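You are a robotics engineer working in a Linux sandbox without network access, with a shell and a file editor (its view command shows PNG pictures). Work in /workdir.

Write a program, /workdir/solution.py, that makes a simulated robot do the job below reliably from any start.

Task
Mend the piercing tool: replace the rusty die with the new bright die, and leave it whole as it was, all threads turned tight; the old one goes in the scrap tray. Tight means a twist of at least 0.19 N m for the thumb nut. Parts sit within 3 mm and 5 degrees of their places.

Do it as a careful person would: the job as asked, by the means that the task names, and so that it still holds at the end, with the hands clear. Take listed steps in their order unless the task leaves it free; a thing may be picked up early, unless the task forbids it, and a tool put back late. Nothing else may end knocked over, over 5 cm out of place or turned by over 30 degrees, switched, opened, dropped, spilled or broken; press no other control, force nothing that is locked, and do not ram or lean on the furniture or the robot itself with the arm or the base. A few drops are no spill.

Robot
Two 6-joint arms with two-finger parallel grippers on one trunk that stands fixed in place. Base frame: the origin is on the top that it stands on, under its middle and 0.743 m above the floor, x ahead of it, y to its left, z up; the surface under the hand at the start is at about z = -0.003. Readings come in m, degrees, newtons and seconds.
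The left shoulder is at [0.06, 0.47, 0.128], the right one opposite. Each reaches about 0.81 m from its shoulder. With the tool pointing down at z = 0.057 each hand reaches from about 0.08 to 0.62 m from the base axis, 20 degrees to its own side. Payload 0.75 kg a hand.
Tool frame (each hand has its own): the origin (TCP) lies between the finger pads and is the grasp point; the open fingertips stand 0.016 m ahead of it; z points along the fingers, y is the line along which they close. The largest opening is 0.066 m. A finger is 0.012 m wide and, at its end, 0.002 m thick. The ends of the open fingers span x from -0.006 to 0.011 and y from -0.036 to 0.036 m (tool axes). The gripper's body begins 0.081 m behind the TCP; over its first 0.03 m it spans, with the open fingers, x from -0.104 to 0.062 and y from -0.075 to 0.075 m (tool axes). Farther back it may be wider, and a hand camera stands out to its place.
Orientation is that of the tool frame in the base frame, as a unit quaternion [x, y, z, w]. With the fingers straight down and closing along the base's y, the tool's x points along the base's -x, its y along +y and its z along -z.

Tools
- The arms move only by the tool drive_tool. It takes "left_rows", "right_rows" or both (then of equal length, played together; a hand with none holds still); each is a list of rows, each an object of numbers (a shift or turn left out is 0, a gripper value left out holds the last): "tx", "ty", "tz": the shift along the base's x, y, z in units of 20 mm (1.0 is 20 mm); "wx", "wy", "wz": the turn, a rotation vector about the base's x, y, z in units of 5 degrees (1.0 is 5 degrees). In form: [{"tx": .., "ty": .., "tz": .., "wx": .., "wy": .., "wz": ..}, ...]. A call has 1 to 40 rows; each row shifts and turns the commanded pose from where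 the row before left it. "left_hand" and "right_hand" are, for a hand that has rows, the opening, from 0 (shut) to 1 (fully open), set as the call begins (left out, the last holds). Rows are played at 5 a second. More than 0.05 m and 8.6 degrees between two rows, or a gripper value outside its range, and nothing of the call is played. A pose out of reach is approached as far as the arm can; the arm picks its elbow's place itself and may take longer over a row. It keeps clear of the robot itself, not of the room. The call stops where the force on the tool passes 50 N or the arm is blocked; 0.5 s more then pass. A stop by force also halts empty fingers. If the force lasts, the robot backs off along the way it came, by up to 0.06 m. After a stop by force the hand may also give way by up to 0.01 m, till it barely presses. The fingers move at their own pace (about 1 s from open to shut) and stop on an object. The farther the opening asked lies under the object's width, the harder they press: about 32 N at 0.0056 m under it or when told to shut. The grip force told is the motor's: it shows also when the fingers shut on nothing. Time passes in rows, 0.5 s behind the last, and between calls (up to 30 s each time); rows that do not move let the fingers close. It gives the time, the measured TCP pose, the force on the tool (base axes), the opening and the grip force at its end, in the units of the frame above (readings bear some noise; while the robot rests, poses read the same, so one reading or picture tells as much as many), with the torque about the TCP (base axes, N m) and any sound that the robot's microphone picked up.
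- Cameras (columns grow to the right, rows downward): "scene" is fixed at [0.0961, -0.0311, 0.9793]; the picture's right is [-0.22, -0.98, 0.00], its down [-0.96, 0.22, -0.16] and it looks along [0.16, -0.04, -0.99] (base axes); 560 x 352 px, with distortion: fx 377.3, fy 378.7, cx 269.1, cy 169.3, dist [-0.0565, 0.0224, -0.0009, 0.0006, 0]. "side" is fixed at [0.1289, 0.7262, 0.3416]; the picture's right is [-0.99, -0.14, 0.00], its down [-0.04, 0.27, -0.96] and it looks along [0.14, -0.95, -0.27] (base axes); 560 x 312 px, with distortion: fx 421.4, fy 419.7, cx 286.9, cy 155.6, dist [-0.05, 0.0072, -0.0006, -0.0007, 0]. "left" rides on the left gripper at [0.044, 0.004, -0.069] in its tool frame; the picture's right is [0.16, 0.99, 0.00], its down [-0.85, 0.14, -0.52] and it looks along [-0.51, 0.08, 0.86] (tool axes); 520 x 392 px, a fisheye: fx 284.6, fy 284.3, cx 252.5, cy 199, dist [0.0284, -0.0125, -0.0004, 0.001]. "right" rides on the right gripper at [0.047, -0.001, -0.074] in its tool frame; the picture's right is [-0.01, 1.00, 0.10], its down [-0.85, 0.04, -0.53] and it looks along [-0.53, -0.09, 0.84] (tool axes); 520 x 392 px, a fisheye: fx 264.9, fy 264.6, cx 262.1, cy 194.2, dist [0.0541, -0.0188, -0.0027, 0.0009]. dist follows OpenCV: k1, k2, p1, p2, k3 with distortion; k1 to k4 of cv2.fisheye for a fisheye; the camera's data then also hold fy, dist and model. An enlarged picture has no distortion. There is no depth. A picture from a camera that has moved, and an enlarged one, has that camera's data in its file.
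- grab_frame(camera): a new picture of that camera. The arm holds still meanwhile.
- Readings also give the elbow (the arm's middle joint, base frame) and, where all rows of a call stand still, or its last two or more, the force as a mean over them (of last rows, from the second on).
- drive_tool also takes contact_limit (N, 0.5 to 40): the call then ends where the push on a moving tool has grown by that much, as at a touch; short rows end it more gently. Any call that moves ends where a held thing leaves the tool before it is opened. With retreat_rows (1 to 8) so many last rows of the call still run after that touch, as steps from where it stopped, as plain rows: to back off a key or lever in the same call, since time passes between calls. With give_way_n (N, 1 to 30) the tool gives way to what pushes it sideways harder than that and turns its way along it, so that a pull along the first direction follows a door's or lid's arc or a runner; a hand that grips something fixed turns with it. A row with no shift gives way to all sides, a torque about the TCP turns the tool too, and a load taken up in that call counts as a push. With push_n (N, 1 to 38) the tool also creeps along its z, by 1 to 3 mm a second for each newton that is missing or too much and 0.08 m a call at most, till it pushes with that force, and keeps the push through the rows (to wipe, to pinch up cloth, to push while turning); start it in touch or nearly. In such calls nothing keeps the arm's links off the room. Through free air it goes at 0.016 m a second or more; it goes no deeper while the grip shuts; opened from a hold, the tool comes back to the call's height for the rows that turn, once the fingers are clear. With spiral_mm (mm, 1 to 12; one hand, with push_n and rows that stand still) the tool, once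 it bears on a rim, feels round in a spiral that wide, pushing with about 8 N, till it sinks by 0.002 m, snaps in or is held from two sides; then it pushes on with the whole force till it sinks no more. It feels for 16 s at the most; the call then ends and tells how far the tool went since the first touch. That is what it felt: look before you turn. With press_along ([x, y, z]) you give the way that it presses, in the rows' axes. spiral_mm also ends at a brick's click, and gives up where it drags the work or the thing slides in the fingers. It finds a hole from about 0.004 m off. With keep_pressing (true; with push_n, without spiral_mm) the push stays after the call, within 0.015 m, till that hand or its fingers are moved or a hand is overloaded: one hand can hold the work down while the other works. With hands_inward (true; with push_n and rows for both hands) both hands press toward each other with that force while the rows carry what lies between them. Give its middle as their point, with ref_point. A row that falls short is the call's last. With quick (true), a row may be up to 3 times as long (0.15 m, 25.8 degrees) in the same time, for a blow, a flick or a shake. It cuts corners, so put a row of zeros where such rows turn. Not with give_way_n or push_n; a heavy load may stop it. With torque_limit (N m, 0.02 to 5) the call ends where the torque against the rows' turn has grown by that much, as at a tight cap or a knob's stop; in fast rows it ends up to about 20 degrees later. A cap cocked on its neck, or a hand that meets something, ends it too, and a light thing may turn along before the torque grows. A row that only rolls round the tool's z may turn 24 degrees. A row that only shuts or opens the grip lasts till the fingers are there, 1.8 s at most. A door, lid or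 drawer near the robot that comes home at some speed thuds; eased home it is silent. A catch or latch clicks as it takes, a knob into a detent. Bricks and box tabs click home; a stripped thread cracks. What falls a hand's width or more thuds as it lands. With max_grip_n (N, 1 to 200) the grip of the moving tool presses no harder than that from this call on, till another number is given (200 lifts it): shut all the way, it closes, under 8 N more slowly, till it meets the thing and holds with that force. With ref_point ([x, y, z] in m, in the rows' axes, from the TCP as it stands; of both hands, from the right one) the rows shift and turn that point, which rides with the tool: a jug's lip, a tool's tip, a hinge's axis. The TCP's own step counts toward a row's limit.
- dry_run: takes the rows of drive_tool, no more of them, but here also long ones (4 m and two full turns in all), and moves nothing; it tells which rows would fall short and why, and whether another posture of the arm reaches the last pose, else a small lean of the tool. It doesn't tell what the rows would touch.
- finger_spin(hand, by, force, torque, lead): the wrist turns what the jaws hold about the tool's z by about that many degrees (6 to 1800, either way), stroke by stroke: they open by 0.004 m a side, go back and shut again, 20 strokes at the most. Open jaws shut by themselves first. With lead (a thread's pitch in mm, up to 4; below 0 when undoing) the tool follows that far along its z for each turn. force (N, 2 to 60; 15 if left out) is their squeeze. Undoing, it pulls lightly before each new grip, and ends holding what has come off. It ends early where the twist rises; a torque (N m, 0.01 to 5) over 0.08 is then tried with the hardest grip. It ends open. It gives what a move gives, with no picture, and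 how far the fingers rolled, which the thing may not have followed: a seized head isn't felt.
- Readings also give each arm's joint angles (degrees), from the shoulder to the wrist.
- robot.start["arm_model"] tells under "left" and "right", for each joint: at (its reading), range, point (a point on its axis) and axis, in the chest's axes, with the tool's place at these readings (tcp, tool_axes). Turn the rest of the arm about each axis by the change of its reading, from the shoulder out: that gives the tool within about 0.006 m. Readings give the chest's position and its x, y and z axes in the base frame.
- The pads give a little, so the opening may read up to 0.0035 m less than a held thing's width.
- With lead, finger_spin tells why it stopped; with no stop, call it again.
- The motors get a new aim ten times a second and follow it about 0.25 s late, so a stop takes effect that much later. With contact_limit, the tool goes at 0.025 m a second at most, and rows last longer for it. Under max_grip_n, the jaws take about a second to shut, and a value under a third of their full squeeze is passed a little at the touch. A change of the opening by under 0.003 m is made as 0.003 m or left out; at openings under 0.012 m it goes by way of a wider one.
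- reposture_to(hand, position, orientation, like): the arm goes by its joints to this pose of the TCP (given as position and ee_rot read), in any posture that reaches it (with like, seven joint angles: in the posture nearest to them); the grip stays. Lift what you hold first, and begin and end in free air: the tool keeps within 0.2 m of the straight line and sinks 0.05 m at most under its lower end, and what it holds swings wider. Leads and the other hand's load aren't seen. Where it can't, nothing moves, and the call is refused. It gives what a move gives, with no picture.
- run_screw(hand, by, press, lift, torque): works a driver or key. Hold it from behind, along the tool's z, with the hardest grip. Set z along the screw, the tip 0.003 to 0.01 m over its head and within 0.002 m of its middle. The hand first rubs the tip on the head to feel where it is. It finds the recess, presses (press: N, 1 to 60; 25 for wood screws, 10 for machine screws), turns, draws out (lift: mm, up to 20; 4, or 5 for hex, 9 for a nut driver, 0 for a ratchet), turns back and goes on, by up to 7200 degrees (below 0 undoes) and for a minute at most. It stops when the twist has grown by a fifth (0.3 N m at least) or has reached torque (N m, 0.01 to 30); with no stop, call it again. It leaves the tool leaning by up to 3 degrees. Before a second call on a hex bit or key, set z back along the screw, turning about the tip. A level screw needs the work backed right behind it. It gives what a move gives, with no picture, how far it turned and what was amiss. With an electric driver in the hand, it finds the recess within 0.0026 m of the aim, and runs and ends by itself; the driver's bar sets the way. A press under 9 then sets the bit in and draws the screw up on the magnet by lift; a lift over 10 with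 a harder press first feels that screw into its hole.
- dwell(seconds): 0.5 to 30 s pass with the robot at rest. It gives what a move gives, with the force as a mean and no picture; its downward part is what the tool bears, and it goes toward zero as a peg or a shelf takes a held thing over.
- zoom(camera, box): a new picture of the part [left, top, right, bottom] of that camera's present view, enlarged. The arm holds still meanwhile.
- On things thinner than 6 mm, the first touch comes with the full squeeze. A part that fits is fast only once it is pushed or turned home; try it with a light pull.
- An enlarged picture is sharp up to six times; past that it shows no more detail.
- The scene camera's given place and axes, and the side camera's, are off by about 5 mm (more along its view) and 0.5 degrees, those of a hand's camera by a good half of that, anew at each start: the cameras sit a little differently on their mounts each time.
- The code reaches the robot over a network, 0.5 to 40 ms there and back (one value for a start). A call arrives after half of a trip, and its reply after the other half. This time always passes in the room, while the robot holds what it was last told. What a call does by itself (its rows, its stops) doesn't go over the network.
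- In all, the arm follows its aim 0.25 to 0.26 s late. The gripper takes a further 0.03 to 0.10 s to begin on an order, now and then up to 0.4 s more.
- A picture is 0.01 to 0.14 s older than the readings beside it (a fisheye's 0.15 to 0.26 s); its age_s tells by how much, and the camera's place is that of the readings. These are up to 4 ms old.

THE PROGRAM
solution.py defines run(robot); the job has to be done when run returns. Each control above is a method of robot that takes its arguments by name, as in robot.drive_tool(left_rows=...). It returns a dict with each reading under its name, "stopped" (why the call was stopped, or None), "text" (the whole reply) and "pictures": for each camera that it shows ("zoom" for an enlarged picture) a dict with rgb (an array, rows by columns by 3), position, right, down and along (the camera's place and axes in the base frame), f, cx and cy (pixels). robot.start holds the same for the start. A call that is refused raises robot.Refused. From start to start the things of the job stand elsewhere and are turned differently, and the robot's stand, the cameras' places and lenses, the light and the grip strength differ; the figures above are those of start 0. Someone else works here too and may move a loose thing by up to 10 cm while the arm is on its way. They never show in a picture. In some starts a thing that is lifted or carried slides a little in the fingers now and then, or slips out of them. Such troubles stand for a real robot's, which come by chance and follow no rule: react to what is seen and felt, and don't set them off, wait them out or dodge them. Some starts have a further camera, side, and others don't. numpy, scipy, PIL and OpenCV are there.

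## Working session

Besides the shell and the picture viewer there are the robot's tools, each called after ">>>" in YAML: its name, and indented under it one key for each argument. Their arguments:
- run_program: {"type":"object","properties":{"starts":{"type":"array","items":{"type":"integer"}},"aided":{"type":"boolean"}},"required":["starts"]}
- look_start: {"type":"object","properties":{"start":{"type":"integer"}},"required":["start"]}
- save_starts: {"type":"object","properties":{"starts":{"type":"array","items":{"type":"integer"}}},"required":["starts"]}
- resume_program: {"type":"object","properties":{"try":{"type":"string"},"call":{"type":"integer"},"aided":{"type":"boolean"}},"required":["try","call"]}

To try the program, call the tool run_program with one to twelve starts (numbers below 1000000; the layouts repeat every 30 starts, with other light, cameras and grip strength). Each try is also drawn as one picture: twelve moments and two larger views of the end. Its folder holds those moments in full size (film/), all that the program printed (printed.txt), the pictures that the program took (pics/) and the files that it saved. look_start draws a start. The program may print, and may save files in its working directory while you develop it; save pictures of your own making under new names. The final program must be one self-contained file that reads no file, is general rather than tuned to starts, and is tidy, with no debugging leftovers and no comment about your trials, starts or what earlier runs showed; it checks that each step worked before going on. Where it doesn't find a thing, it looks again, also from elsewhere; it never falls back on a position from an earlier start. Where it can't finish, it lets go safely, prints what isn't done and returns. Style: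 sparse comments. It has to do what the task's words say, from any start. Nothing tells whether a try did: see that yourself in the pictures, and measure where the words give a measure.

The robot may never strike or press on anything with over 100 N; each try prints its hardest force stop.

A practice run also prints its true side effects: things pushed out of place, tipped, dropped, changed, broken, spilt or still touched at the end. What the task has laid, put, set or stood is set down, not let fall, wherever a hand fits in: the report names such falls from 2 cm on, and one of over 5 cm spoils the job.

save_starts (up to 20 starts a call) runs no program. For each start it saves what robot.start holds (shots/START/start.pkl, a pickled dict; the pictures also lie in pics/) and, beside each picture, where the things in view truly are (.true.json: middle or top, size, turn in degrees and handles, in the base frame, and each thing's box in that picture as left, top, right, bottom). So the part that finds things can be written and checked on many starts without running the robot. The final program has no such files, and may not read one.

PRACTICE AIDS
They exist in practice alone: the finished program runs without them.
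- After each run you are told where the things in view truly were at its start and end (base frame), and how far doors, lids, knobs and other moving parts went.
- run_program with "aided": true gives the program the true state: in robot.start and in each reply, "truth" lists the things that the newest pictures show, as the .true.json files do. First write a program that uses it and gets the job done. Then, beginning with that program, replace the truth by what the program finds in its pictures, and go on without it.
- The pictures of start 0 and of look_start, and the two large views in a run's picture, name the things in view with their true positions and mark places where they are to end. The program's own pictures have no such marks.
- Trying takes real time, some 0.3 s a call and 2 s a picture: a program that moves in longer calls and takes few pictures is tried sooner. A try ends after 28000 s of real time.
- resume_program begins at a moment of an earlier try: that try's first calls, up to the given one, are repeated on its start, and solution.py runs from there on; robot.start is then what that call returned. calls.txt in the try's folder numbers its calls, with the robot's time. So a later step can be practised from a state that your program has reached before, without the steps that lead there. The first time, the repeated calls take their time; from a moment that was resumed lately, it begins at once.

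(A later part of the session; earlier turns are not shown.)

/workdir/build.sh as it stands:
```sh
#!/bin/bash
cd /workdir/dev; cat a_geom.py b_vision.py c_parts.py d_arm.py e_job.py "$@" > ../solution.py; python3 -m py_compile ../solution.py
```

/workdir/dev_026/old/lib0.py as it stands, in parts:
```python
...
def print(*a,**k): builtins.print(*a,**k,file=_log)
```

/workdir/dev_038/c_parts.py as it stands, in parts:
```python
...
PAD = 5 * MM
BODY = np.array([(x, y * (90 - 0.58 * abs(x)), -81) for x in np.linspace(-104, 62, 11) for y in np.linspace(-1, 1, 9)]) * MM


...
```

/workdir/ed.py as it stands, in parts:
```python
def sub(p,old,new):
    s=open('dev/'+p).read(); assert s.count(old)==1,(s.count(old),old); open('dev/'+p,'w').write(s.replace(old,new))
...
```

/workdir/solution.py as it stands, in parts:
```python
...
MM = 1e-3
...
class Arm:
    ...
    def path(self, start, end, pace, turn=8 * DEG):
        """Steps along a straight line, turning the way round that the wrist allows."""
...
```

>>> run_program:
  starts: [210,211,212,213,214,215,216,217,218,219,220,221]

```text
start 210: the program ran to its end; ended at 766 s after 734 calls; force stops 0; side effects: none; picture: runs/039_start210/film.png
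truly, at the start (base frame, m): bright die middle [0.409, -0.205, 0.006], turned 168.0 degrees; stripper plate middle [0.293, -0.108, 0.039], turned -94.0 degrees; thumb nut middle [0.296, -0.068, 0.052], turned -94.0 degrees; thumb nut middle [0.29, -0.147, 0.054], turned 5.0 degrees; rusty die middle [0.293, -0.108, 0.024], turned -94.0 degrees; scrap tray top [0.233, 0.076, 0.001], turned -131.0 degrees; scrap tray middle [0.233, 0.076, 0.012], turned -131.0 degrees; tool leaflet middle [0.607, -0.159, 0.138], turned -101.0 degrees
truly, at the end (base frame, m): bright die middle [0.294, -0.107, 0.024], turned -94.0 degrees; stripper plate middle [0.294, -0.107, 0.039], turned -95.0 degrees; thumb nut middle [0.296, -0.068, 0.052], turned -22.0 degrees; thumb nut middle [0.29, -0.147, 0.052], turned 106.0 degrees; rusty die middle [0.222, 0.062, 0.01], turned -107.0 degrees; scrap tray top [0.233, 0.076, 0.001], turned -131.0 degrees
Done: the bright die is fitted, both nuts are tight and the rusty die is in the scrap tray.

start 211: the program ran to its end; ended at 719 s after 687 calls; force stops 0; side effects: none; picture: runs/039_start211/film.png
truly, at the start (base frame, m): bright die middle [0.079, -0.162, 0.01], turned 88.0 degrees; stripper plate middle [0.228, -0.171, 0.045], turned -95.0 degrees; thumb nut middle [0.232, -0.129, 0.06], turned 67.0 degrees; thumb nut middle [0.224, -0.213, 0.06], turned -45.0 degrees; rusty die middle [0.228, -0.171, 0.029], turned -95.0 degrees; scrap tray top [0.145, 0.055, 0.004], turned -89.0 degrees; die bench bin middle [0.618, 0.376, 0.029], turned -116.0 degrees; tool leaflet middle [0.545, -0.219, 0.143], turned -98.0 degrees
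truly, at the end (base frame, m): bright die middle [0.228, -0.171, 0.029], turned -95.0 degrees; stripper plate middle [0.228, -0.171, 0.045], turned -95.0 degrees; thumb nut middle [0.232, -0.129, 0.059], turned 8.0 degrees; thumb nut middle [0.224, -0.213, 0.059], turned -60.0 degrees; rusty die middle [0.146, 0.042, 0.014], turned -99.0 degrees; scrap tray top [0.145, 0.055, 0.004], turned -89.0 degrees; tool leaflet middle [0.545, -0.219, 0.143], turned -98.0 degrees
Done: the bright die is fitted, both nuts are tight and the rusty die is in the scrap tray.

start 212: the program ran to its end; ended at 709 s after 716 calls; force stops 0; side effects: none; picture: runs/039_start212/film.png
truly, at the start (base frame, m): bright die middle [0.164, -0.032, 0.007], turned -46.0 degrees; stripper plate middle [0.233, -0.061, 0.039], turned -96.0 degrees; thumb nut middle [0.238, -0.021, 0.053], turned -96.0 degrees; thumb nut middle [0.229, -0.101, 0.053], turned 107.0 degrees; rusty die middle [0.233, -0.061, 0.024], turned -96.0 degrees; scrap tray top [0.129, 0.149, 0.001], turned -95.0 degrees; tool leaflet middle [0.522, -0.206, 0.128], turned -115.0 degrees; scrap tray middle [0.129, 0.149, 0.012], turned -95.0 degrees
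truly, at the end (base frame, m): bright die middle [0.233, -0.061, 0.024], turned -96.0 degrees; stripper plate middle [0.233, -0.06, 0.039], turned -96.0 degrees; thumb nut middle [0.238, -0.021, 0.053], turned 106.0 degrees; thumb nut middle [0.229, -0.101, 0.053], turned -35.0 degrees; rusty die middle [0.128, 0.155, 0.01], turned -97.0 degrees; scrap tray top [0.129, 0.149, 0.001], turned -95.0 degrees; scrap tray middle [0.129, 0.149, 0.012], turned -95.0 degrees; tool leaflet middle [0.522, -0.206, 0.128], turned -115.0 degrees
Done: the bright die is fitted, both nuts are tight and the rusty die is in the scrap tray.

start 213: the program ran to its end; ended at 719 s after 715 calls; force stops 0; side effects: none; picture: runs/039_start213/film.png
truly, at the start (base frame, m): bright die middle [0.203, -0.408, 0.005], turned 135.0 degrees; stripper plate middle [0.205, -0.084, 0.04], turned -87.0 degrees; thumb nut middle [0.203, -0.042, 0.054], turned -87.0 degrees; thumb nut middle [0.208, -0.126, 0.054], turned -87.0 degrees; rusty die middle [0.205, -0.084, 0.024], turned -87.0 degrees; scrap tray top [0.196, 0.193, -0.001], turned -83.0 degrees; die bench bin middle [0.523, 0.517, 0.027], turned -24.0 degrees; tool leaflet middle [0.46, -0.182, 0.119], turned -90.0 degrees; scrap tray middle [0.196, 0.193, 0.011], turned -83.0 degrees; boxed wall switch middle [0.77, 0.306, 0.091], turned 44.0 degrees
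truly, at the end (base frame, m): bright die middle [0.206, -0.083, 0.024], turned -86.0 degrees; stripper plate middle [0.205, -0.083, 0.039], turned -86.0 degrees; thumb nut middle [0.203, -0.042, 0.054], turned 16.0 degrees; thumb nut middle [0.208, -0.126, 0.054], turned 3.0 degrees; rusty die middle [0.192, 0.2, 0.009], turned -101.0 degrees; scrap tray top [0.196, 0.194, -0.001], turned -83.0 degrees; scrap tray middle [0.196, 0.194, 0.011], turned -83.0 degrees; die bench bin middle [0.523, 0.517, 0.027], turned -24.0 degrees; tool leaflet middle [0.46, -0.182, 0.119], turned -90.0 degrees
Done: the bright die is fitted, both nuts are tight and the rusty die is in the scrap tray.

start 214: the program ran to its end; ended at 762 s after 717 calls; force stops 0; side effects: none; picture: runs/039_start214/film.png
truly, at the start (base frame, m): bright die middle [0.122, -0.12, 0.002], turned 174.0 degrees; stripper plate middle [0.254, -0.173, 0.036], turned -96.0 degrees; thumb nut middle [0.259, -0.13, 0.052], turned 45.0 degrees; thumb nut middle [0.249, -0.215, 0.051], turned -96.0 degrees; rusty die middle [0.254, -0.173, 0.02], turned -96.0 degrees; scrap tray top [0.31, 0.07, -0.004], turned -100.0 degrees; die bench bin middle [0.658, 0.402, 0.02], turned -108.0 degrees; tool leaflet middle [0.574, -0.177, 0.116], turned -98.0 degrees
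truly, at the end (base frame, m): bright die middle [0.254, -0.173, 0.02], turned -96.0 degrees; stripper plate middle [0.255, -0.173, 0.036], turned -96.0 degrees; thumb nut middle [0.259, -0.13, 0.051], turned -24.0 degrees; thumb nut middle [0.249, -0.215, 0.051], turned 95.0 degrees; rusty die middle [0.309, 0.056, 0.005], turned -116.0 degrees; scrap tray top [0.31, 0.07, -0.004], turned -100.0 degrees
Done: the bright die is fitted, both nuts are tight and the rusty die is in the scrap tray.

start 215: the program ran to its end; ended at 802 s after 754 calls; force stops 0; side effects: none; picture: runs/039_start215/film.png
truly, at the start (base frame, m): bright die middle [0.204, -0.331, 0.003], turned 104.0 degrees; stripper plate middle [0.287, -0.143, 0.037], turned -86.0 degrees; thumb nut middle [0.284, -0.101, 0.053], turned -38.0 degrees; thumb nut middle [0.29, -0.185, 0.053], turned 113.0 degrees; rusty die middle [0.287, -0.143, 0.022], turned -86.0 degrees; scrap tray top [0.26, 0.074, -0.003], turned -81.0 degrees; die bench bin middle [0.563, 0.451, 0.022], turned -74.0 degrees; tool leaflet middle [0.556, -0.178, 0.133], turned -69.0 degrees
truly, at the end (base frame, m): bright die middle [0.287, -0.143, 0.022], turned -86.0 degrees; stripper plate middle [0.287, -0.142, 0.037], turned -86.0 degrees; thumb nut middle [0.284, -0.101, 0.051], turned 20.0 degrees; thumb nut middle [0.29, -0.185, 0.051], turned 174.0 degrees; rusty die middle [0.264, 0.055, 0.007], turned -111.0 degrees; scrap tray top [0.26, 0.074, -0.003], turned -81.0 degrees; die bench bin middle [0.563, 0.451, 0.022], turned -74.0 degrees; tool leaflet middle [0.556, -0.178, 0.133], turned -69.0 degrees
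Done: the bright die is fitted, both nuts are tight and the rusty die is in the scrap tray.

start 216: the program ran to its end; ended at 679 s after 676 calls; force stops 0; side effects: none; picture: runs/039_start216/film.png
truly, at the start (base frame, m): bright die middle [0.254, -0.463, 0.001], turned -16.0 degrees; stripper plate middle [0.306, -0.149, 0.034], turned -87.0 degrees; thumb nut middle [0.304, -0.109, 0.05], turned 131.0 degrees; thumb nut middle [0.308, -0.189, 0.05], turned 160.0 degrees; rusty die middle [0.306, -0.149, 0.019], turned -87.0 degrees; scrap tray top [0.286, 0.109, -0.004], turned -117.0 degrees; scrap tray middle [0.286, 0.109, 0.007], turned -117.0 degrees; tool leaflet middle [0.55, -0.177, 0.125], turned -75.0 degrees
truly, at the end (base frame, m): bright die middle [0.306, -0.149, 0.019], turned -87.0 degrees; stripper plate middle [0.306, -0.149, 0.034], turned -87.0 degrees; thumb nut middle [0.304, -0.109, 0.048], turned 21.0 degrees; thumb nut middle [0.308, -0.189, 0.048], turned 50.0 degrees; rusty die middle [0.281, 0.102, 0.005], turned -113.0 degrees; scrap tray top [0.286, 0.109, -0.004], turned -117.0 degrees; die bench bin middle [0.601, 0.475, 0.02], turned -89.0 degrees; scrap tray middle [0.286, 0.109, 0.007], turned -117.0 degrees
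Done: the bright die is fitted, both nuts are tight and the rusty die is in the scrap tray.

start 217: the program ran to its end; ended at 738 s after 706 calls; force stops 0; side effects: none; picture: runs/039_start217/film.png
truly, at the start (base frame, m): bright die middle [0.207, -0.262, 0.002], turned 86.0 degrees; stripper plate middle [0.339, -0.168, 0.036], turned -85.0 degrees; thumb nut middle [0.336, -0.126, 0.05], turned -85.0 degrees; thumb nut middle [0.343, -0.21, 0.05], turned -85.0 degrees; rusty die middle [0.339, -0.168, 0.02], turned -85.0 degrees; scrap tray top [0.339, 0.073, -0.004], turned -43.0 degrees; die bench bin middle [0.636, 0.466, 0.024], turned -70.0 degrees; scrap tray middle [0.339, 0.073, 0.008], turned -43.0 degrees
truly, at the end (base frame, m): bright die middle [0.339, -0.168, 0.02], turned -85.0 degrees; stripper plate middle [0.339, -0.167, 0.036], turned -85.0 degrees; thumb nut middle [0.336, -0.126, 0.05], turned -72.0 degrees; thumb nut middle [0.343, -0.21, 0.05], turned -88.0 degrees; rusty die middle [0.337, 0.067, 0.006], turned -120.0 degrees; scrap tray top [0.339, 0.073, -0.004], turned -43.0 degrees
Done: the bright die is fitted, both nuts are tight and the rusty die is in the scrap tray.

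start 218: the program ran to its end; ended at 976 s after 876 calls; force stops 0; side effects: none; picture: runs/039_start218/film.png
truly, at the start (base frame, m): bright die middle [0.134, -0.076, 0.003], turned 42.0 degrees; stripper plate middle [0.289, -0.121, 0.036], turned -86.0 degrees; thumb nut middle [0.286, -0.081, 0.05], turned 111.0 degrees; thumb nut middle [0.292, -0.162, 0.05], turned -86.0 degrees; rusty die middle [0.289, -0.121, 0.021], turned -86.0 degrees; scrap tray top [0.223, 0.127, -0.002], turned -83.0 degrees; scrap tray middle [0.223, 0.127, 0.008], turned -83.0 degrees; tool leaflet middle [0.592, -0.071, 0.125], turned -85.0 degrees
truly, at the end (base frame, m): bright die middle [0.289, -0.121, 0.021], turned -86.0 degrees; stripper plate middle [0.289, -0.121, 0.036], turned -85.0 degrees; thumb nut middle [0.286, -0.081, 0.05], turned -134.0 degrees; thumb nut middle [0.292, -0.162, 0.05], turned 4.0 degrees; rusty die middle [0.221, 0.119, 0.007], turned -108.0 degrees; scrap tray top [0.223, 0.127, -0.002], turned -83.0 degrees; scrap tray middle [0.223, 0.127, 0.008], turned -83.0 degrees; die bench bin middle [0.61, 0.437, 0.025], turned -110.0 degrees
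Done: the bright die is fitted, both nuts are tight and the rusty die is in the scrap tray.

start 219: the program ran to its end; ended at 758 s after 717 calls; force stops 0; side effects: none; picture: runs/039_start219/film.png
truly, at the start (base frame, m): bright die middle [0.263, -0.385, 0.012], turned -106.0 degrees; stripper plate middle [0.283, -0.133, 0.043], turned -91.0 degrees; thumb nut middle [0.284, -0.09, 0.057], turned -91.0 degrees; thumb nut middle [0.282, -0.175, 0.058], turned 2.0 degrees; rusty die middle [0.283, -0.133, 0.027], turned -91.0 degrees; scrap tray top [0.166, 0.046, 0.002], turned -95.0 degrees; tool leaflet middle [0.523, -0.233, 0.129], turned -98.0 degrees; die bench bin middle [0.623, 0.431, 0.027], turned -58.0 degrees
truly, at the end (base frame, m): bright die middle [0.283, -0.133, 0.027], turned -91.0 degrees; stripper plate middle [0.283, -0.133, 0.043], turned -91.0 degrees; thumb nut middle [0.284, -0.09, 0.057], turned 176.0 degrees; thumb nut middle [0.282, -0.175, 0.057], turned -7.0 degrees; rusty die middle [0.164, 0.032, 0.012], turned -102.0 degrees; scrap tray top [0.166, 0.046, 0.002], turned -95.0 degrees; tool leaflet middle [0.523, -0.233, 0.129], turned -98.0 degrees
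Done: the bright die is fitted, both nuts are tight and the rusty die is in the scrap tray.

start 220: the program ran to its end; ended at 715 s after 697 calls; force stops 0; side effects: none; picture: runs/039_start220/film.png
truly, at the start (base frame, m): bright die middle [0.285, -0.267, 0.005], turned 136.0 degrees; stripper plate middle [0.325, -0.08, 0.035], turned -85.0 degrees; thumb nut middle [0.322, -0.04, 0.049], turned -85.0 degrees; thumb nut middle [0.329, -0.12, 0.051], turned 147.0 degrees; rusty die middle [0.325, -0.08, 0.02], turned -85.0 degrees; scrap tray top [0.207, 0.056, -0.003], turned -90.0 degrees; scrap tray middle [0.207, 0.056, 0.008], turned -90.0 degrees; tool leaflet middle [0.552, -0.106, 0.116], turned -103.0 degrees
truly, at the end (base frame, m): bright die middle [0.325, -0.08, 0.02], turned -85.0 degrees; stripper plate middle [0.326, -0.08, 0.035], turned -85.0 degrees; thumb nut middle [0.322, -0.04, 0.049], turned -43.0 degrees; thumb nut middle [0.329, -0.12, 0.049], turned -136.0 degrees; rusty die middle [0.207, 0.039, 0.006], turned -103.0 degrees; scrap tray top [0.207, 0.057, -0.003], turned -90.0 degrees; die bench bin middle [0.583, 0.519, 0.024], turned -30.0 degrees
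Done: the bright die is fitted, both nuts are tight and the rusty die is in the scrap tray.

start 221: the program ran to its end; ended at 666 s after 659 calls; force stops 0; side effects: none; picture: runs/039_start221/film.png
truly, at the start (base frame, m): bright die middle [0.196, -0.283, 0.009], turned 62.0 degrees; stripper plate middle [0.211, -0.077, 0.039], turned -84.0 degrees; thumb nut middle [0.206, -0.036, 0.054], turned -113.0 degrees; thumb nut middle [0.215, -0.118, 0.054], turned -59.0 degrees; rusty die middle [0.211, -0.077, 0.023], turned -84.0 degrees; scrap tray top [0.109, 0.144, 0.0], turned -86.0 degrees; tool leaflet middle [0.474, -0.097, 0.13], turned -96.0 degrees; scrap tray middle [0.109, 0.144, 0.011], turned -86.0 degrees
truly, at the end (base frame, m): bright die middle [0.211, -0.077, 0.023], turned -84.0 degrees; stripper plate middle [0.211, -0.076, 0.039], turned -83.0 degrees; thumb nut middle [0.206, -0.036, 0.053], turned 7.0 degrees; thumb nut middle [0.215, -0.118, 0.053], turned 50.0 degrees; rusty die middle [0.11, 0.137, 0.009], turned -94.0 degrees; scrap tray top [0.109, 0.144, 0.0], turned -86.0 degrees; die bench bin middle [0.462, 0.556, 0.026], turned -109.0 degrees; scrap tray middle [0.109, 0.144, 0.011], turned -86.0 degrees
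Done: the bright die is fitted, both nuts are tight and the rusty die is in the scrap tray.
```

View /workdir/runs/039_start218/film.png

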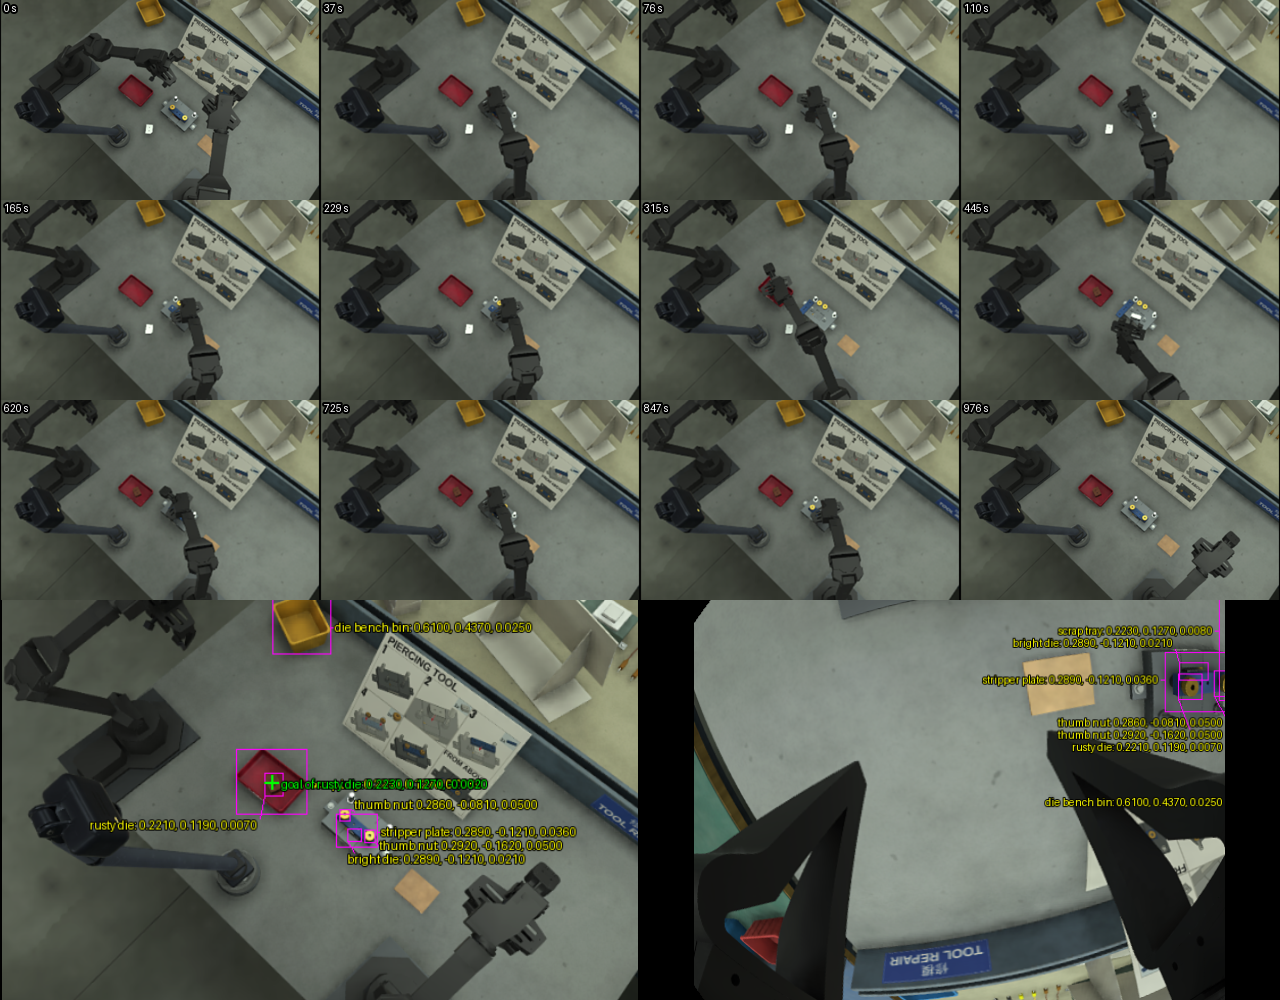

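```bash
cd /workdir && ls runs/039_start218 runs/039_start218/film; ls runs/039_start218/pics | wc -l; cat runs/039_start218/printed.txt; tail -45 runs/039_start218/calls.txt | cut -c1-260
```

```text
runs/039_start218:
calls.txt
film
film.png
pics
printed.txt
solution.py

runs/039_start218/film:
00_0s.png
01_37s.png
02_76s.png
03_110s.png
04_165s.png
05_229s.png
06_315s.png
07_445s.png
08_620s.png
09_725s.png
10_847s.png
11_976s.png
260
Done: the bright die is fitted, both nuts are tight and the rusty die is in the scrap tray.
832 940.3 s drive_tool
833 941.2 s drive_tool
834 942.0 s drive_tool
835 942.7 s drive_tool
836 943.5 s drive_tool
837 944.2 s drive_tool
838 945.0 s drive_tool
839 945.7 s drive_tool
840 946.5 s drive_tool
841 947.2 s drive_tool
842 948.0 s drive_tool
843 948.7 s drive_tool
844 949.5 s drive_tool
845 950.2 s drive_tool
846 951.0 s drive_tool
847 951.7 s drive_tool
848 952.5 s drive_tool
849 953.2 s drive_tool
850 954.0 s drive_tool
851 954.7 s drive_tool
852 955.5 s drive_tool
853 956.2 s drive_tool
854 957.0 s drive_tool
855 957.7 s drive_tool
856 958.5 s drive_tool
857 959.2 s drive_tool
858 960.0 s drive_tool
859 960.7 s drive_tool
860 961.5 s drive_tool
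861 962.2 s drive_tool
862 963.0 s drive_tool
863 963.7 s drive_tool
864 964.5 s drive_tool
865 965.2 s drive_tool
866 966.0 s drive_tool
867 966.9 s drive_tool
868 968.3 s drive_tool
869 969.2 s drive_tool
870 970.0 s drive_tool
871 970.0 s zoom
872 970.1 s zoom
873 970.3 s zoom
874 971.3 s drive_tool
875 972.8 s drive_tool
876 976.0 s drive_tool
```

```bash
cd /workdir; cmp solution.py runs/039_start218/solution.py && echo same; cat mont.py; ls runs/039_start218/pics | head -6; for d in runs/039_start2*; do echo $d $(grep -c zoom $d/calls.txt) $(grep -c dry_run $d/calls.txt); done; grep zoom runs/039_start218/calls.txt | awk '{printf "%d:%s/%s ", NR,$1,$2}'
```

```text
same
import sys
from PIL import Image, ImageDraw
def mont(files,out,cols=3,scale=1.0):
    ims=[Image.open(f).convert('RGB') for f in files]
    w=int(max(i.width for i in ims)*scale);h=int(max(i.height for i in ims)*scale)
    W=Image.new('RGB',(w*min(cols,len(ims)),h*((len(ims)+cols-1)//cols)))
    for k,i in enumerate(ims):
        i=i.resize((int(i.width*scale),int(i.height*scale)),Image.LANCZOS)
        ImageDraw.Draw(i).text((3,3),'/'.join(files[k].split('/')[-3:]),fill=(255,255,0))
        W.paste(i,(w*(k%cols),h*(k//cols)))
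    W.save(out)
if __name__=='__main__':
    mont(sys.argv[4:],sys.argv[1],int(sys.argv[2]),float(sys.argv[3]))
000_left.json
000_left.png
000_right.json
000_right.png
000_scene.json
000_scene.png
runs/039_start210 94 11
runs/039_start211 91 11
runs/039_start212 92 12
runs/039_start213 100 27
runs/039_start214 95 12
runs/039_start215 101 13
runs/039_start216 92 12
runs/039_start217 94 14
runs/039_start218 126 24
runs/039_start219 96 11
runs/039_start220 91 12
runs/039_start221 90 13
1:3/5.6 2:4/5.7 3:6/6.8 4:7/6.9 5:9/11.2 6:10/11.3 7:13/15.3 8:14/15.4 9:17/19.6 10:18/19.8 11:21/21.8 12:22/21.9 13:32/37.5 14:43/53.1 15:54/68.0 16:65/83.0 17:77/99.3 18:98/120.0 19:103/125.9 20:104/126.0 21:115/136.9 22:119/145.2 23:120/145.4 24:123/148.1 25:124/148.2 26:134/163.7 27:146/180.1 28:158/196.0 29:168/210.2 30:179/225.2 31:190/236.9 32:195/242.6 33:196/242.7 34:207/254.5 35:212/257.7 36:213/257.9 37:218/262.1 38:228/270.6 39:233/275.4 40:234/275.6 41:245/286.1 42:250/291.4 43:251/291.5 44:255/296.5 45:263/304.2 46:268/309.1 47:288/326.9 48:293/333.9 49:297/336.9 50:300/341.5 51:309/349.7 52:320/363.6 53:321/363.7 54:325/375.2 55:326/375.3 56:331/380.1 57:332/381.1 58:333/381.2 59:338/393.1 60:339/394.5 61:342/397.6 62:358/414.6 63:359/414.7 64:360/421.6 65:364/445.6 66:365/445.7 67:369/449.5 68:396/487.2 69:397/487.4 70:401/505.3 71:405/508.9 72:409/514.4 73:424/532.1 74:425/532.2 75:429/540.8 76:434/547.2 77:445/557.4 78:450/568.5 79:453/570.4 80:454/570.5 81:472/584.5 82:473/584.7 83:478/590.1 84:479/590.2 85:483/594.1 86:493/602.9 87:500/610.6 88:504/613.5 89:505/613.6 90:523/627.8 91:524/627.9 92:529/631.2 93:530/631.4 94:534/635.1 95:549/647.5 96:553/653.8 97:557/656.8 98:558/657.0 99:570/673.1 100:582/689.0 101:591/702.2 102:603/718.1 103:611/730.9 104:663/774.0 105:664/774.1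 106:667/777.1 107:676/784.8 108:677/785.0 109:682/788.5 110:683/788.6 111:695/801.8 112:702/807.3 113:703/807.4 114:706/810.2 115:717/819.2 116:721/824.9 117:725/828.0 118:726/828.2 119:749/853.2 120:761/868.8 121:770/881.7 122:783/898.2 123:824/933.9 124:871/970.0 125:872/970.1 126:873/970.3 
```

```bash
cd /workdir && cat dev/z_log.py
```

```text
import pickle, builtins, time as _time, traceback, os
np.set_printoptions(precision=2,suppress=True,linewidth=250)
_log=open('log.txt','a',buffering=1); _mv=open('moves.txt','a',buffering=1)
U=np.array([MM]*3+[DEG]*3); G=dict(n=0,depth=0,job=None,truth=None)
def log(*a): builtins.print('%4d %5.0f'%(G['n'],G['job'].arm.reply['time'] if G['job'] else 0),' '*G['depth'],*a,file=_log)
class Spy:
    def __init__(s,r): s._r=r; s.start=r.start; s.Refused=r.Refused
    def __getstate__(s): return {}
    def __getattr__(s,k):
        if k.startswith('_'): raise AttributeError(k)
        def f(**kw):
            r=getattr(s._r,k)(**kw); G['n']+=1; G['truth']=r.get('truth')
            if k=='drive_tool':
                extra=[l for l in r['text'].split('\n') if l and not l.startswith(('left_','right_','time','chest','right joints','left joints'))]
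                if extra or r['stopped']: log('!! TEXT',r['stopped'],extra)
                F=r['right_wrist_force']
                if norm(np.array(F))>28: log('!! FORCE',F)
            if k=='dry_run' and 'short' in r['text']: log('dry',r['text'][:150])
            return r
        return f
def loc(T):
    b=G['job'].bench
    if T is None or b.tool is None: return None
    L=inv(b.tool)@T; return '%s yaw %.1f tilt %.1f'%(np.round(L[:3,3]/b.unit,1),yaw_of(L)/DEG,np.arccos(np.clip(L[2,2],-1,1))/DEG)
def dump():
    j=G['job']; b=j.bench
    if not b.parts or b.tray is None: return
    os.makedirs('st',exist_ok=True)
    pickle.dump(dict(arm={k:getattr(j.arm,k) for k in ('error','aim','sag','still','home_angles','pivots','axes','home','shoulder')},bench={k:getattr(b,k) for k in ('mount','tool','unit','in_hand')},tray=b.tray.__dict__,held=b.parts.index(b.held) if b.held else None,poses=[p.pose for p in b.parts]),open('st/%d.pkl'%G['n'],'wb'))
def restore(robot,name,n):
    d=pickle.load(open('/workdir/runs/%s/st/%d.pkl'%(name,n),'rb')); spy=Spy(robot)
    spy.start=dict(robot.start,pictures=pickle.load(open('/workdir/runs/%s/pictures.pkl'%name,'rb'))); pickle.dump(spy.start['pictures'],open('pictures.pkl','wb'))
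    G['job']=j=Job(spy); G['n']=n; b=j.bench; j.arm.__dict__.update(d['arm']); b.__dict__.update(d['bench']); b.base=base_shape().at(np.eye(4),b.unit); j.list_parts()
    b.tray=Patch.__new__(Patch); b.tray.__dict__=d['tray']; b.held=None if d['held'] is None else b.parts[d['held']]
    for p,T in zip(b.parts,d['poses']): p.pose=T
    return j
def wrapm(cls,name,after=None,enter=False):
    f=getattr(cls,name)
    def g(self,*a,**k):
        tag=name+' '+' '.join(p.name for p in a if isinstance(p,Part)); n=G['n']
        if enter: log('>',tag); G['depth']+=1; dump()
        try: r=f(self,*a,**k)
        except Trouble as t:
            if not hasattr(t,'seen'): t.seen=1; log('!! TROUBLE in',tag,':',t,'| hand',loc(G['job'].arm.pose),'w',G['job'].arm.opening)
            raise
        finally: G['depth']-=enter
        if after: log(tag,*after(self,r,G['n']-n,*a))
        return r
    setattr(cls,name,g)
_match=match
def match(view,shape,guesses,freedom,span):
    guesses=list(guesses); t=_time.time(); F=_match(view,shape,guesses,freedom,span); G['share']='%.2f/%d h%.2f g%d %.1fs'%(F.share if F else 0,len(F.weights) if F else 0,F.holes if F else 0,len(guesses),_time.time()-t)
    if not F or F.share<.8 or len(guesses)>300:
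        log('  weak',G['share']); im=cv2.resize((255*(view.rgb/255.)**.8).astype(np.uint8),None,fx=1,fy=1)
        if F:
            for p,w in zip(F.edges.pixels,F.weights): cv2.circle(im,tuple(np.round(p*16).astype(int).tolist()),14,(0,255,0) if w>.4 else (255,0,0),-1,cv2.LINE_AA,4)
        cv2.imwrite('w%04d.jpg'%G['n'],im[...,::-1]); v=View.__new__(View); v.__dict__={**view.__dict__,'maps':{},'tone':None}
        pickle.dump(dict(view=v.__dict__|{'cover':v.cover.__dict__},shape=shape.__dict__,guesses=guesses,freedom=freedom,span=span),open('w%04d.pkl'%G['n'],'wb'))
    return F
_best=best_fit
def best_fit(*a):
    F=_best(*a)
    if F: G['share']='%.2f/%d h%.2f '%(F.share,len(F.weights),F.holes)+G['share'].split(' ',2)[2]
    return F
Fit.holes=property(lambda s:((s.weights>.4)[s.edges.kinds>=HOLE].sum()+4)/((s.edges.kinds>=HOLE).sum()+4))
_zoom=Bench.zoom
def zoom(self,*a):
    v=_zoom(self,*a); os.makedirs('z',exist_ok=True); cv2.imwrite('z/%04d.jpg'%G['n'],v.rgb[...,::-1]); return v
Bench.zoom=zoom
_move=Arm.move
def move(self,target,free=True,**k):
    b=self.inverse(self.read); s=self.sag.copy(); _move(self,target,free,**k)
    builtins.print(G['n'],int(free),*np.round(np.r_[b,self.inverse(moved(target,-self.error)),self.inverse(self.aim),self.inverse(self.read),s]/DEG,3),*np.round(gap(self.pose,target)/U,2),*self.value('wrist_force'),file=_mv)
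Arm.move=move
_roll=Arm.roll
def roll(self,a):
    _roll(self,a)
    if abs(a)<11*DEG: G.setdefault('tw',[]).append(float(self.value('torque')[2]))
    else:
        if G.get('tw'): log('twists',G.pop('tw'))
        if self.opening<.032: log('roll %.0f'%(a/DEG),loc(self.pose),'T',self.value('torque')[2],'F',self.value('wrist_force'),'w',self.opening,self.value('gripper_force'))
Arm.roll=roll
for n in ('take','put_aside','insert','scrap','unscrew','start_thread','tighten','recover','inspect','withdraw','survey','turn_up'): wrapm(Job,n,enter=True)
wrapm(Job,'let_go',lambda s,r,n:(G.pop('tw',''),))
wrapm(Job,'choose',lambda s,r,n,*a:(loc(r[0]),'open %.0f'%(r[1]/MM)))
wrapm(Job,'comes_away',lambda s,r,n:(r,loc(s.arm.pose)))
wrapm(Job,'scrapped',lambda s,r,n,*a:(r,))
wrapm(Arm,'settle',lambda s,r,n,T,*a:(n,gap(s.pose,T)/U))
wrapm(Arm,'lower',lambda s,r,n,T,*a:(n,gap(s.pose,T)/U,s.value('wrist_force')))
wrapm(Arm,'work_in',lambda s,r,n,T,*a:(r,n,gap(s.pose,T)/U,s.value('wrist_force')))
wrapm(Arm,'lift',lambda s,r,n,h:('%.1f of %.1f'%(r/MM,h/MM),s.value('wrist_force')))
wrapm(Arm,'shut',lambda s,r,n,*a:(n,s.opening,s.value('gripper_force')))
wrapm(Bench,'locate',lambda s,r,n:(G['share'],s.arm.error/U))
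wrapm(Bench,'calibrate',lambda s,r,n:(G['share'],s.mount[:3,3]/MM))
wrapm(Bench,'sight',lambda s,r,n,p,*a:(r,G['share'],loc(p.pose),*(('in hand',s.in_hand[:3,3]/MM,s.in_hand[:2,2]/DEG) if p is s.held else ())))
wrapm(Bench,'find',lambda s,r,n,p,*a:(r,G.get('share'),loc(p.pose)))
wrapm(Bench,'find_tool',lambda s,r,n,*a:(r,G.get('share'),s.tool[:3,3]/MM if r else '',yaw_of(s.tool)/DEG if r else '','unit %.4f'%(s.unit/MM)))
wrapm(Bench,'find_tray',lambda s,r,n,*a:(r,*((s.tray.centre/MM,s.tray.sides/MM) if r else ())))
wrapm(Bench,'find_drawings',lambda s,r,n:(len(s.drawings),[np.round(d[:2]/MM) for d in sorted(s.drawings,key=lambda d:d[0])[:4]],s.on_leaflet(s.parts[-1].place)))
wrapm(Job,'make_room',lambda s,r,n,*a:())
def run(robot):
    pickle.dump({k:dict(v) for k,v in robot.start['pictures'].items()},open('pictures.pkl','wb')); G['job']=j=Job(Spy(robot)); t=_time.time(); j.run(); log('END real',_time.time()-t,'cpu',_time.process_time())
```

```bash
cd /workdir && F=$(ls runs/039_start218/pics/*zoom*.png | sed -n 54,83p); python3 mont.py m1.png 6 0.45 $F && python3 -c "from PIL import Image; print(Image.open('m1.png').size)"
```

```text
(1512, 1170)
```

View /workdir/m1.png

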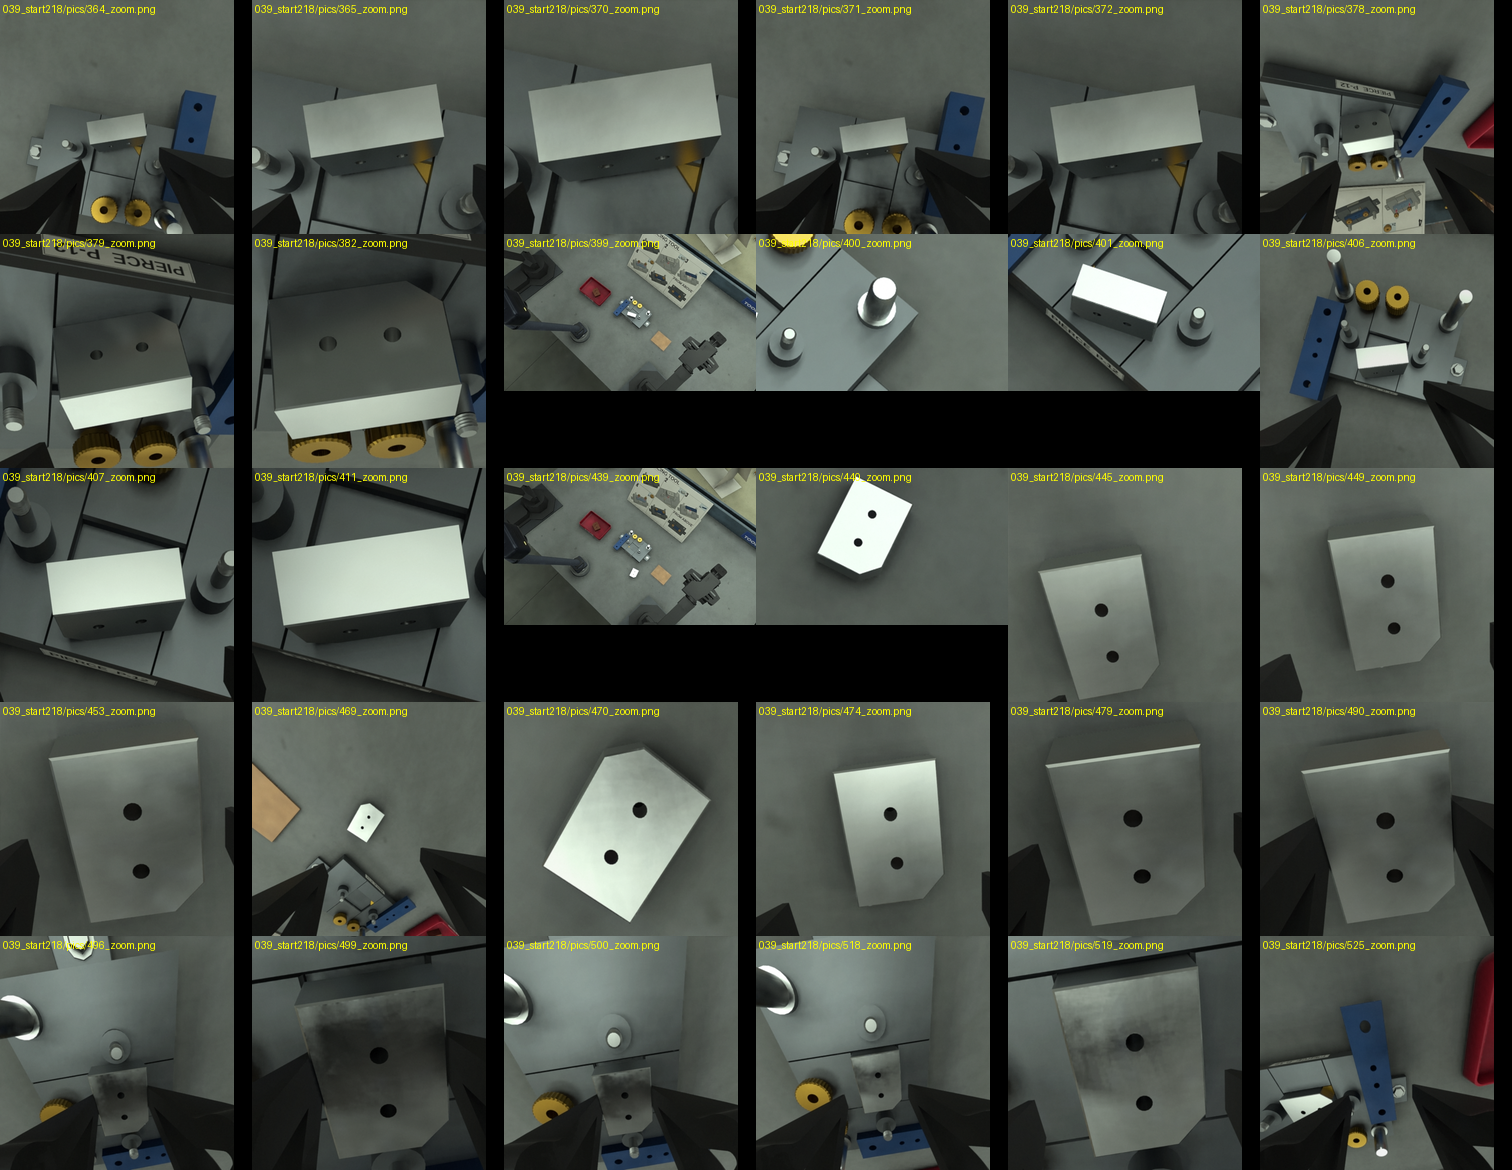

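```bash
cd /workdir && python3 - <<'E'
from ed import sub
sub('c_parts.py' if __import__('os').path.exists('c_parts.py') else 'dev/c_parts.py',
"BODY = np.array([(x, y * (90 - 0.58 * abs(x)), -81) for x in np.linspace(-104, 62, 11) for y in np.linspace(-1, 1, 9)]) * MM",
"BODY = np.array([(x, y * (90 - 0.58 * abs(x)), -81)\n                 for x, y in product(np.linspace(-104, 62, 11), np.linspace(-1, 1, 9))]) * MM")
E
cat ed.py; grep -n -A1 "^BODY" dev/c_parts.py; ./build.sh; awk 'length>120{print FNR": "length}' solution.py
python3 mont.py m1.png 12 0.24 $(ls runs/039_start213/pics/*zoom*.png | sed -n 17,100p); python3 mont.py m2.png 12 0.24 $(ls runs/039_start215/pics/*zoom*.png | sed -n 17,100p)
```

```text
def sub(p,old,new):
    s=open('dev/'+p).read(); assert s.count(old)==1,(s.count(old),old); open('dev/'+p,'w').write(s.replace(old,new))
def between(p,a,b,new):
    s=open('dev/'+p).read(); assert s.count(a)==1,(s.count(a),a); i=s.index(a); j=s.index(b,i+1); open('dev/'+p,'w').write(s[:i]+new+s[j:])
83:BODY = np.array([(x, y * (90 - 0.58 * abs(x)), -81) for x in np.linspace(-104, 62, 11) for y in np.linspace(-1, 1, 9)]) * MM
84-
495: 124
989: 122
990: 121
1090: 121Traceback (most recent call last):
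  File "<stdin>", line 2, in <module>
  File "/workdir/ed.py", line 2, in sub
    s=open('dev/'+p).read(); assert s.count(old)==1,(s.count(old),old); open('dev/'+p,'w').write(s.replace(old,new))
      ~~~~^^^^^^^^^^
FileNotFoundError: [Errno 2] No such file or directory: 'dev/dev/c_parts.py'
```

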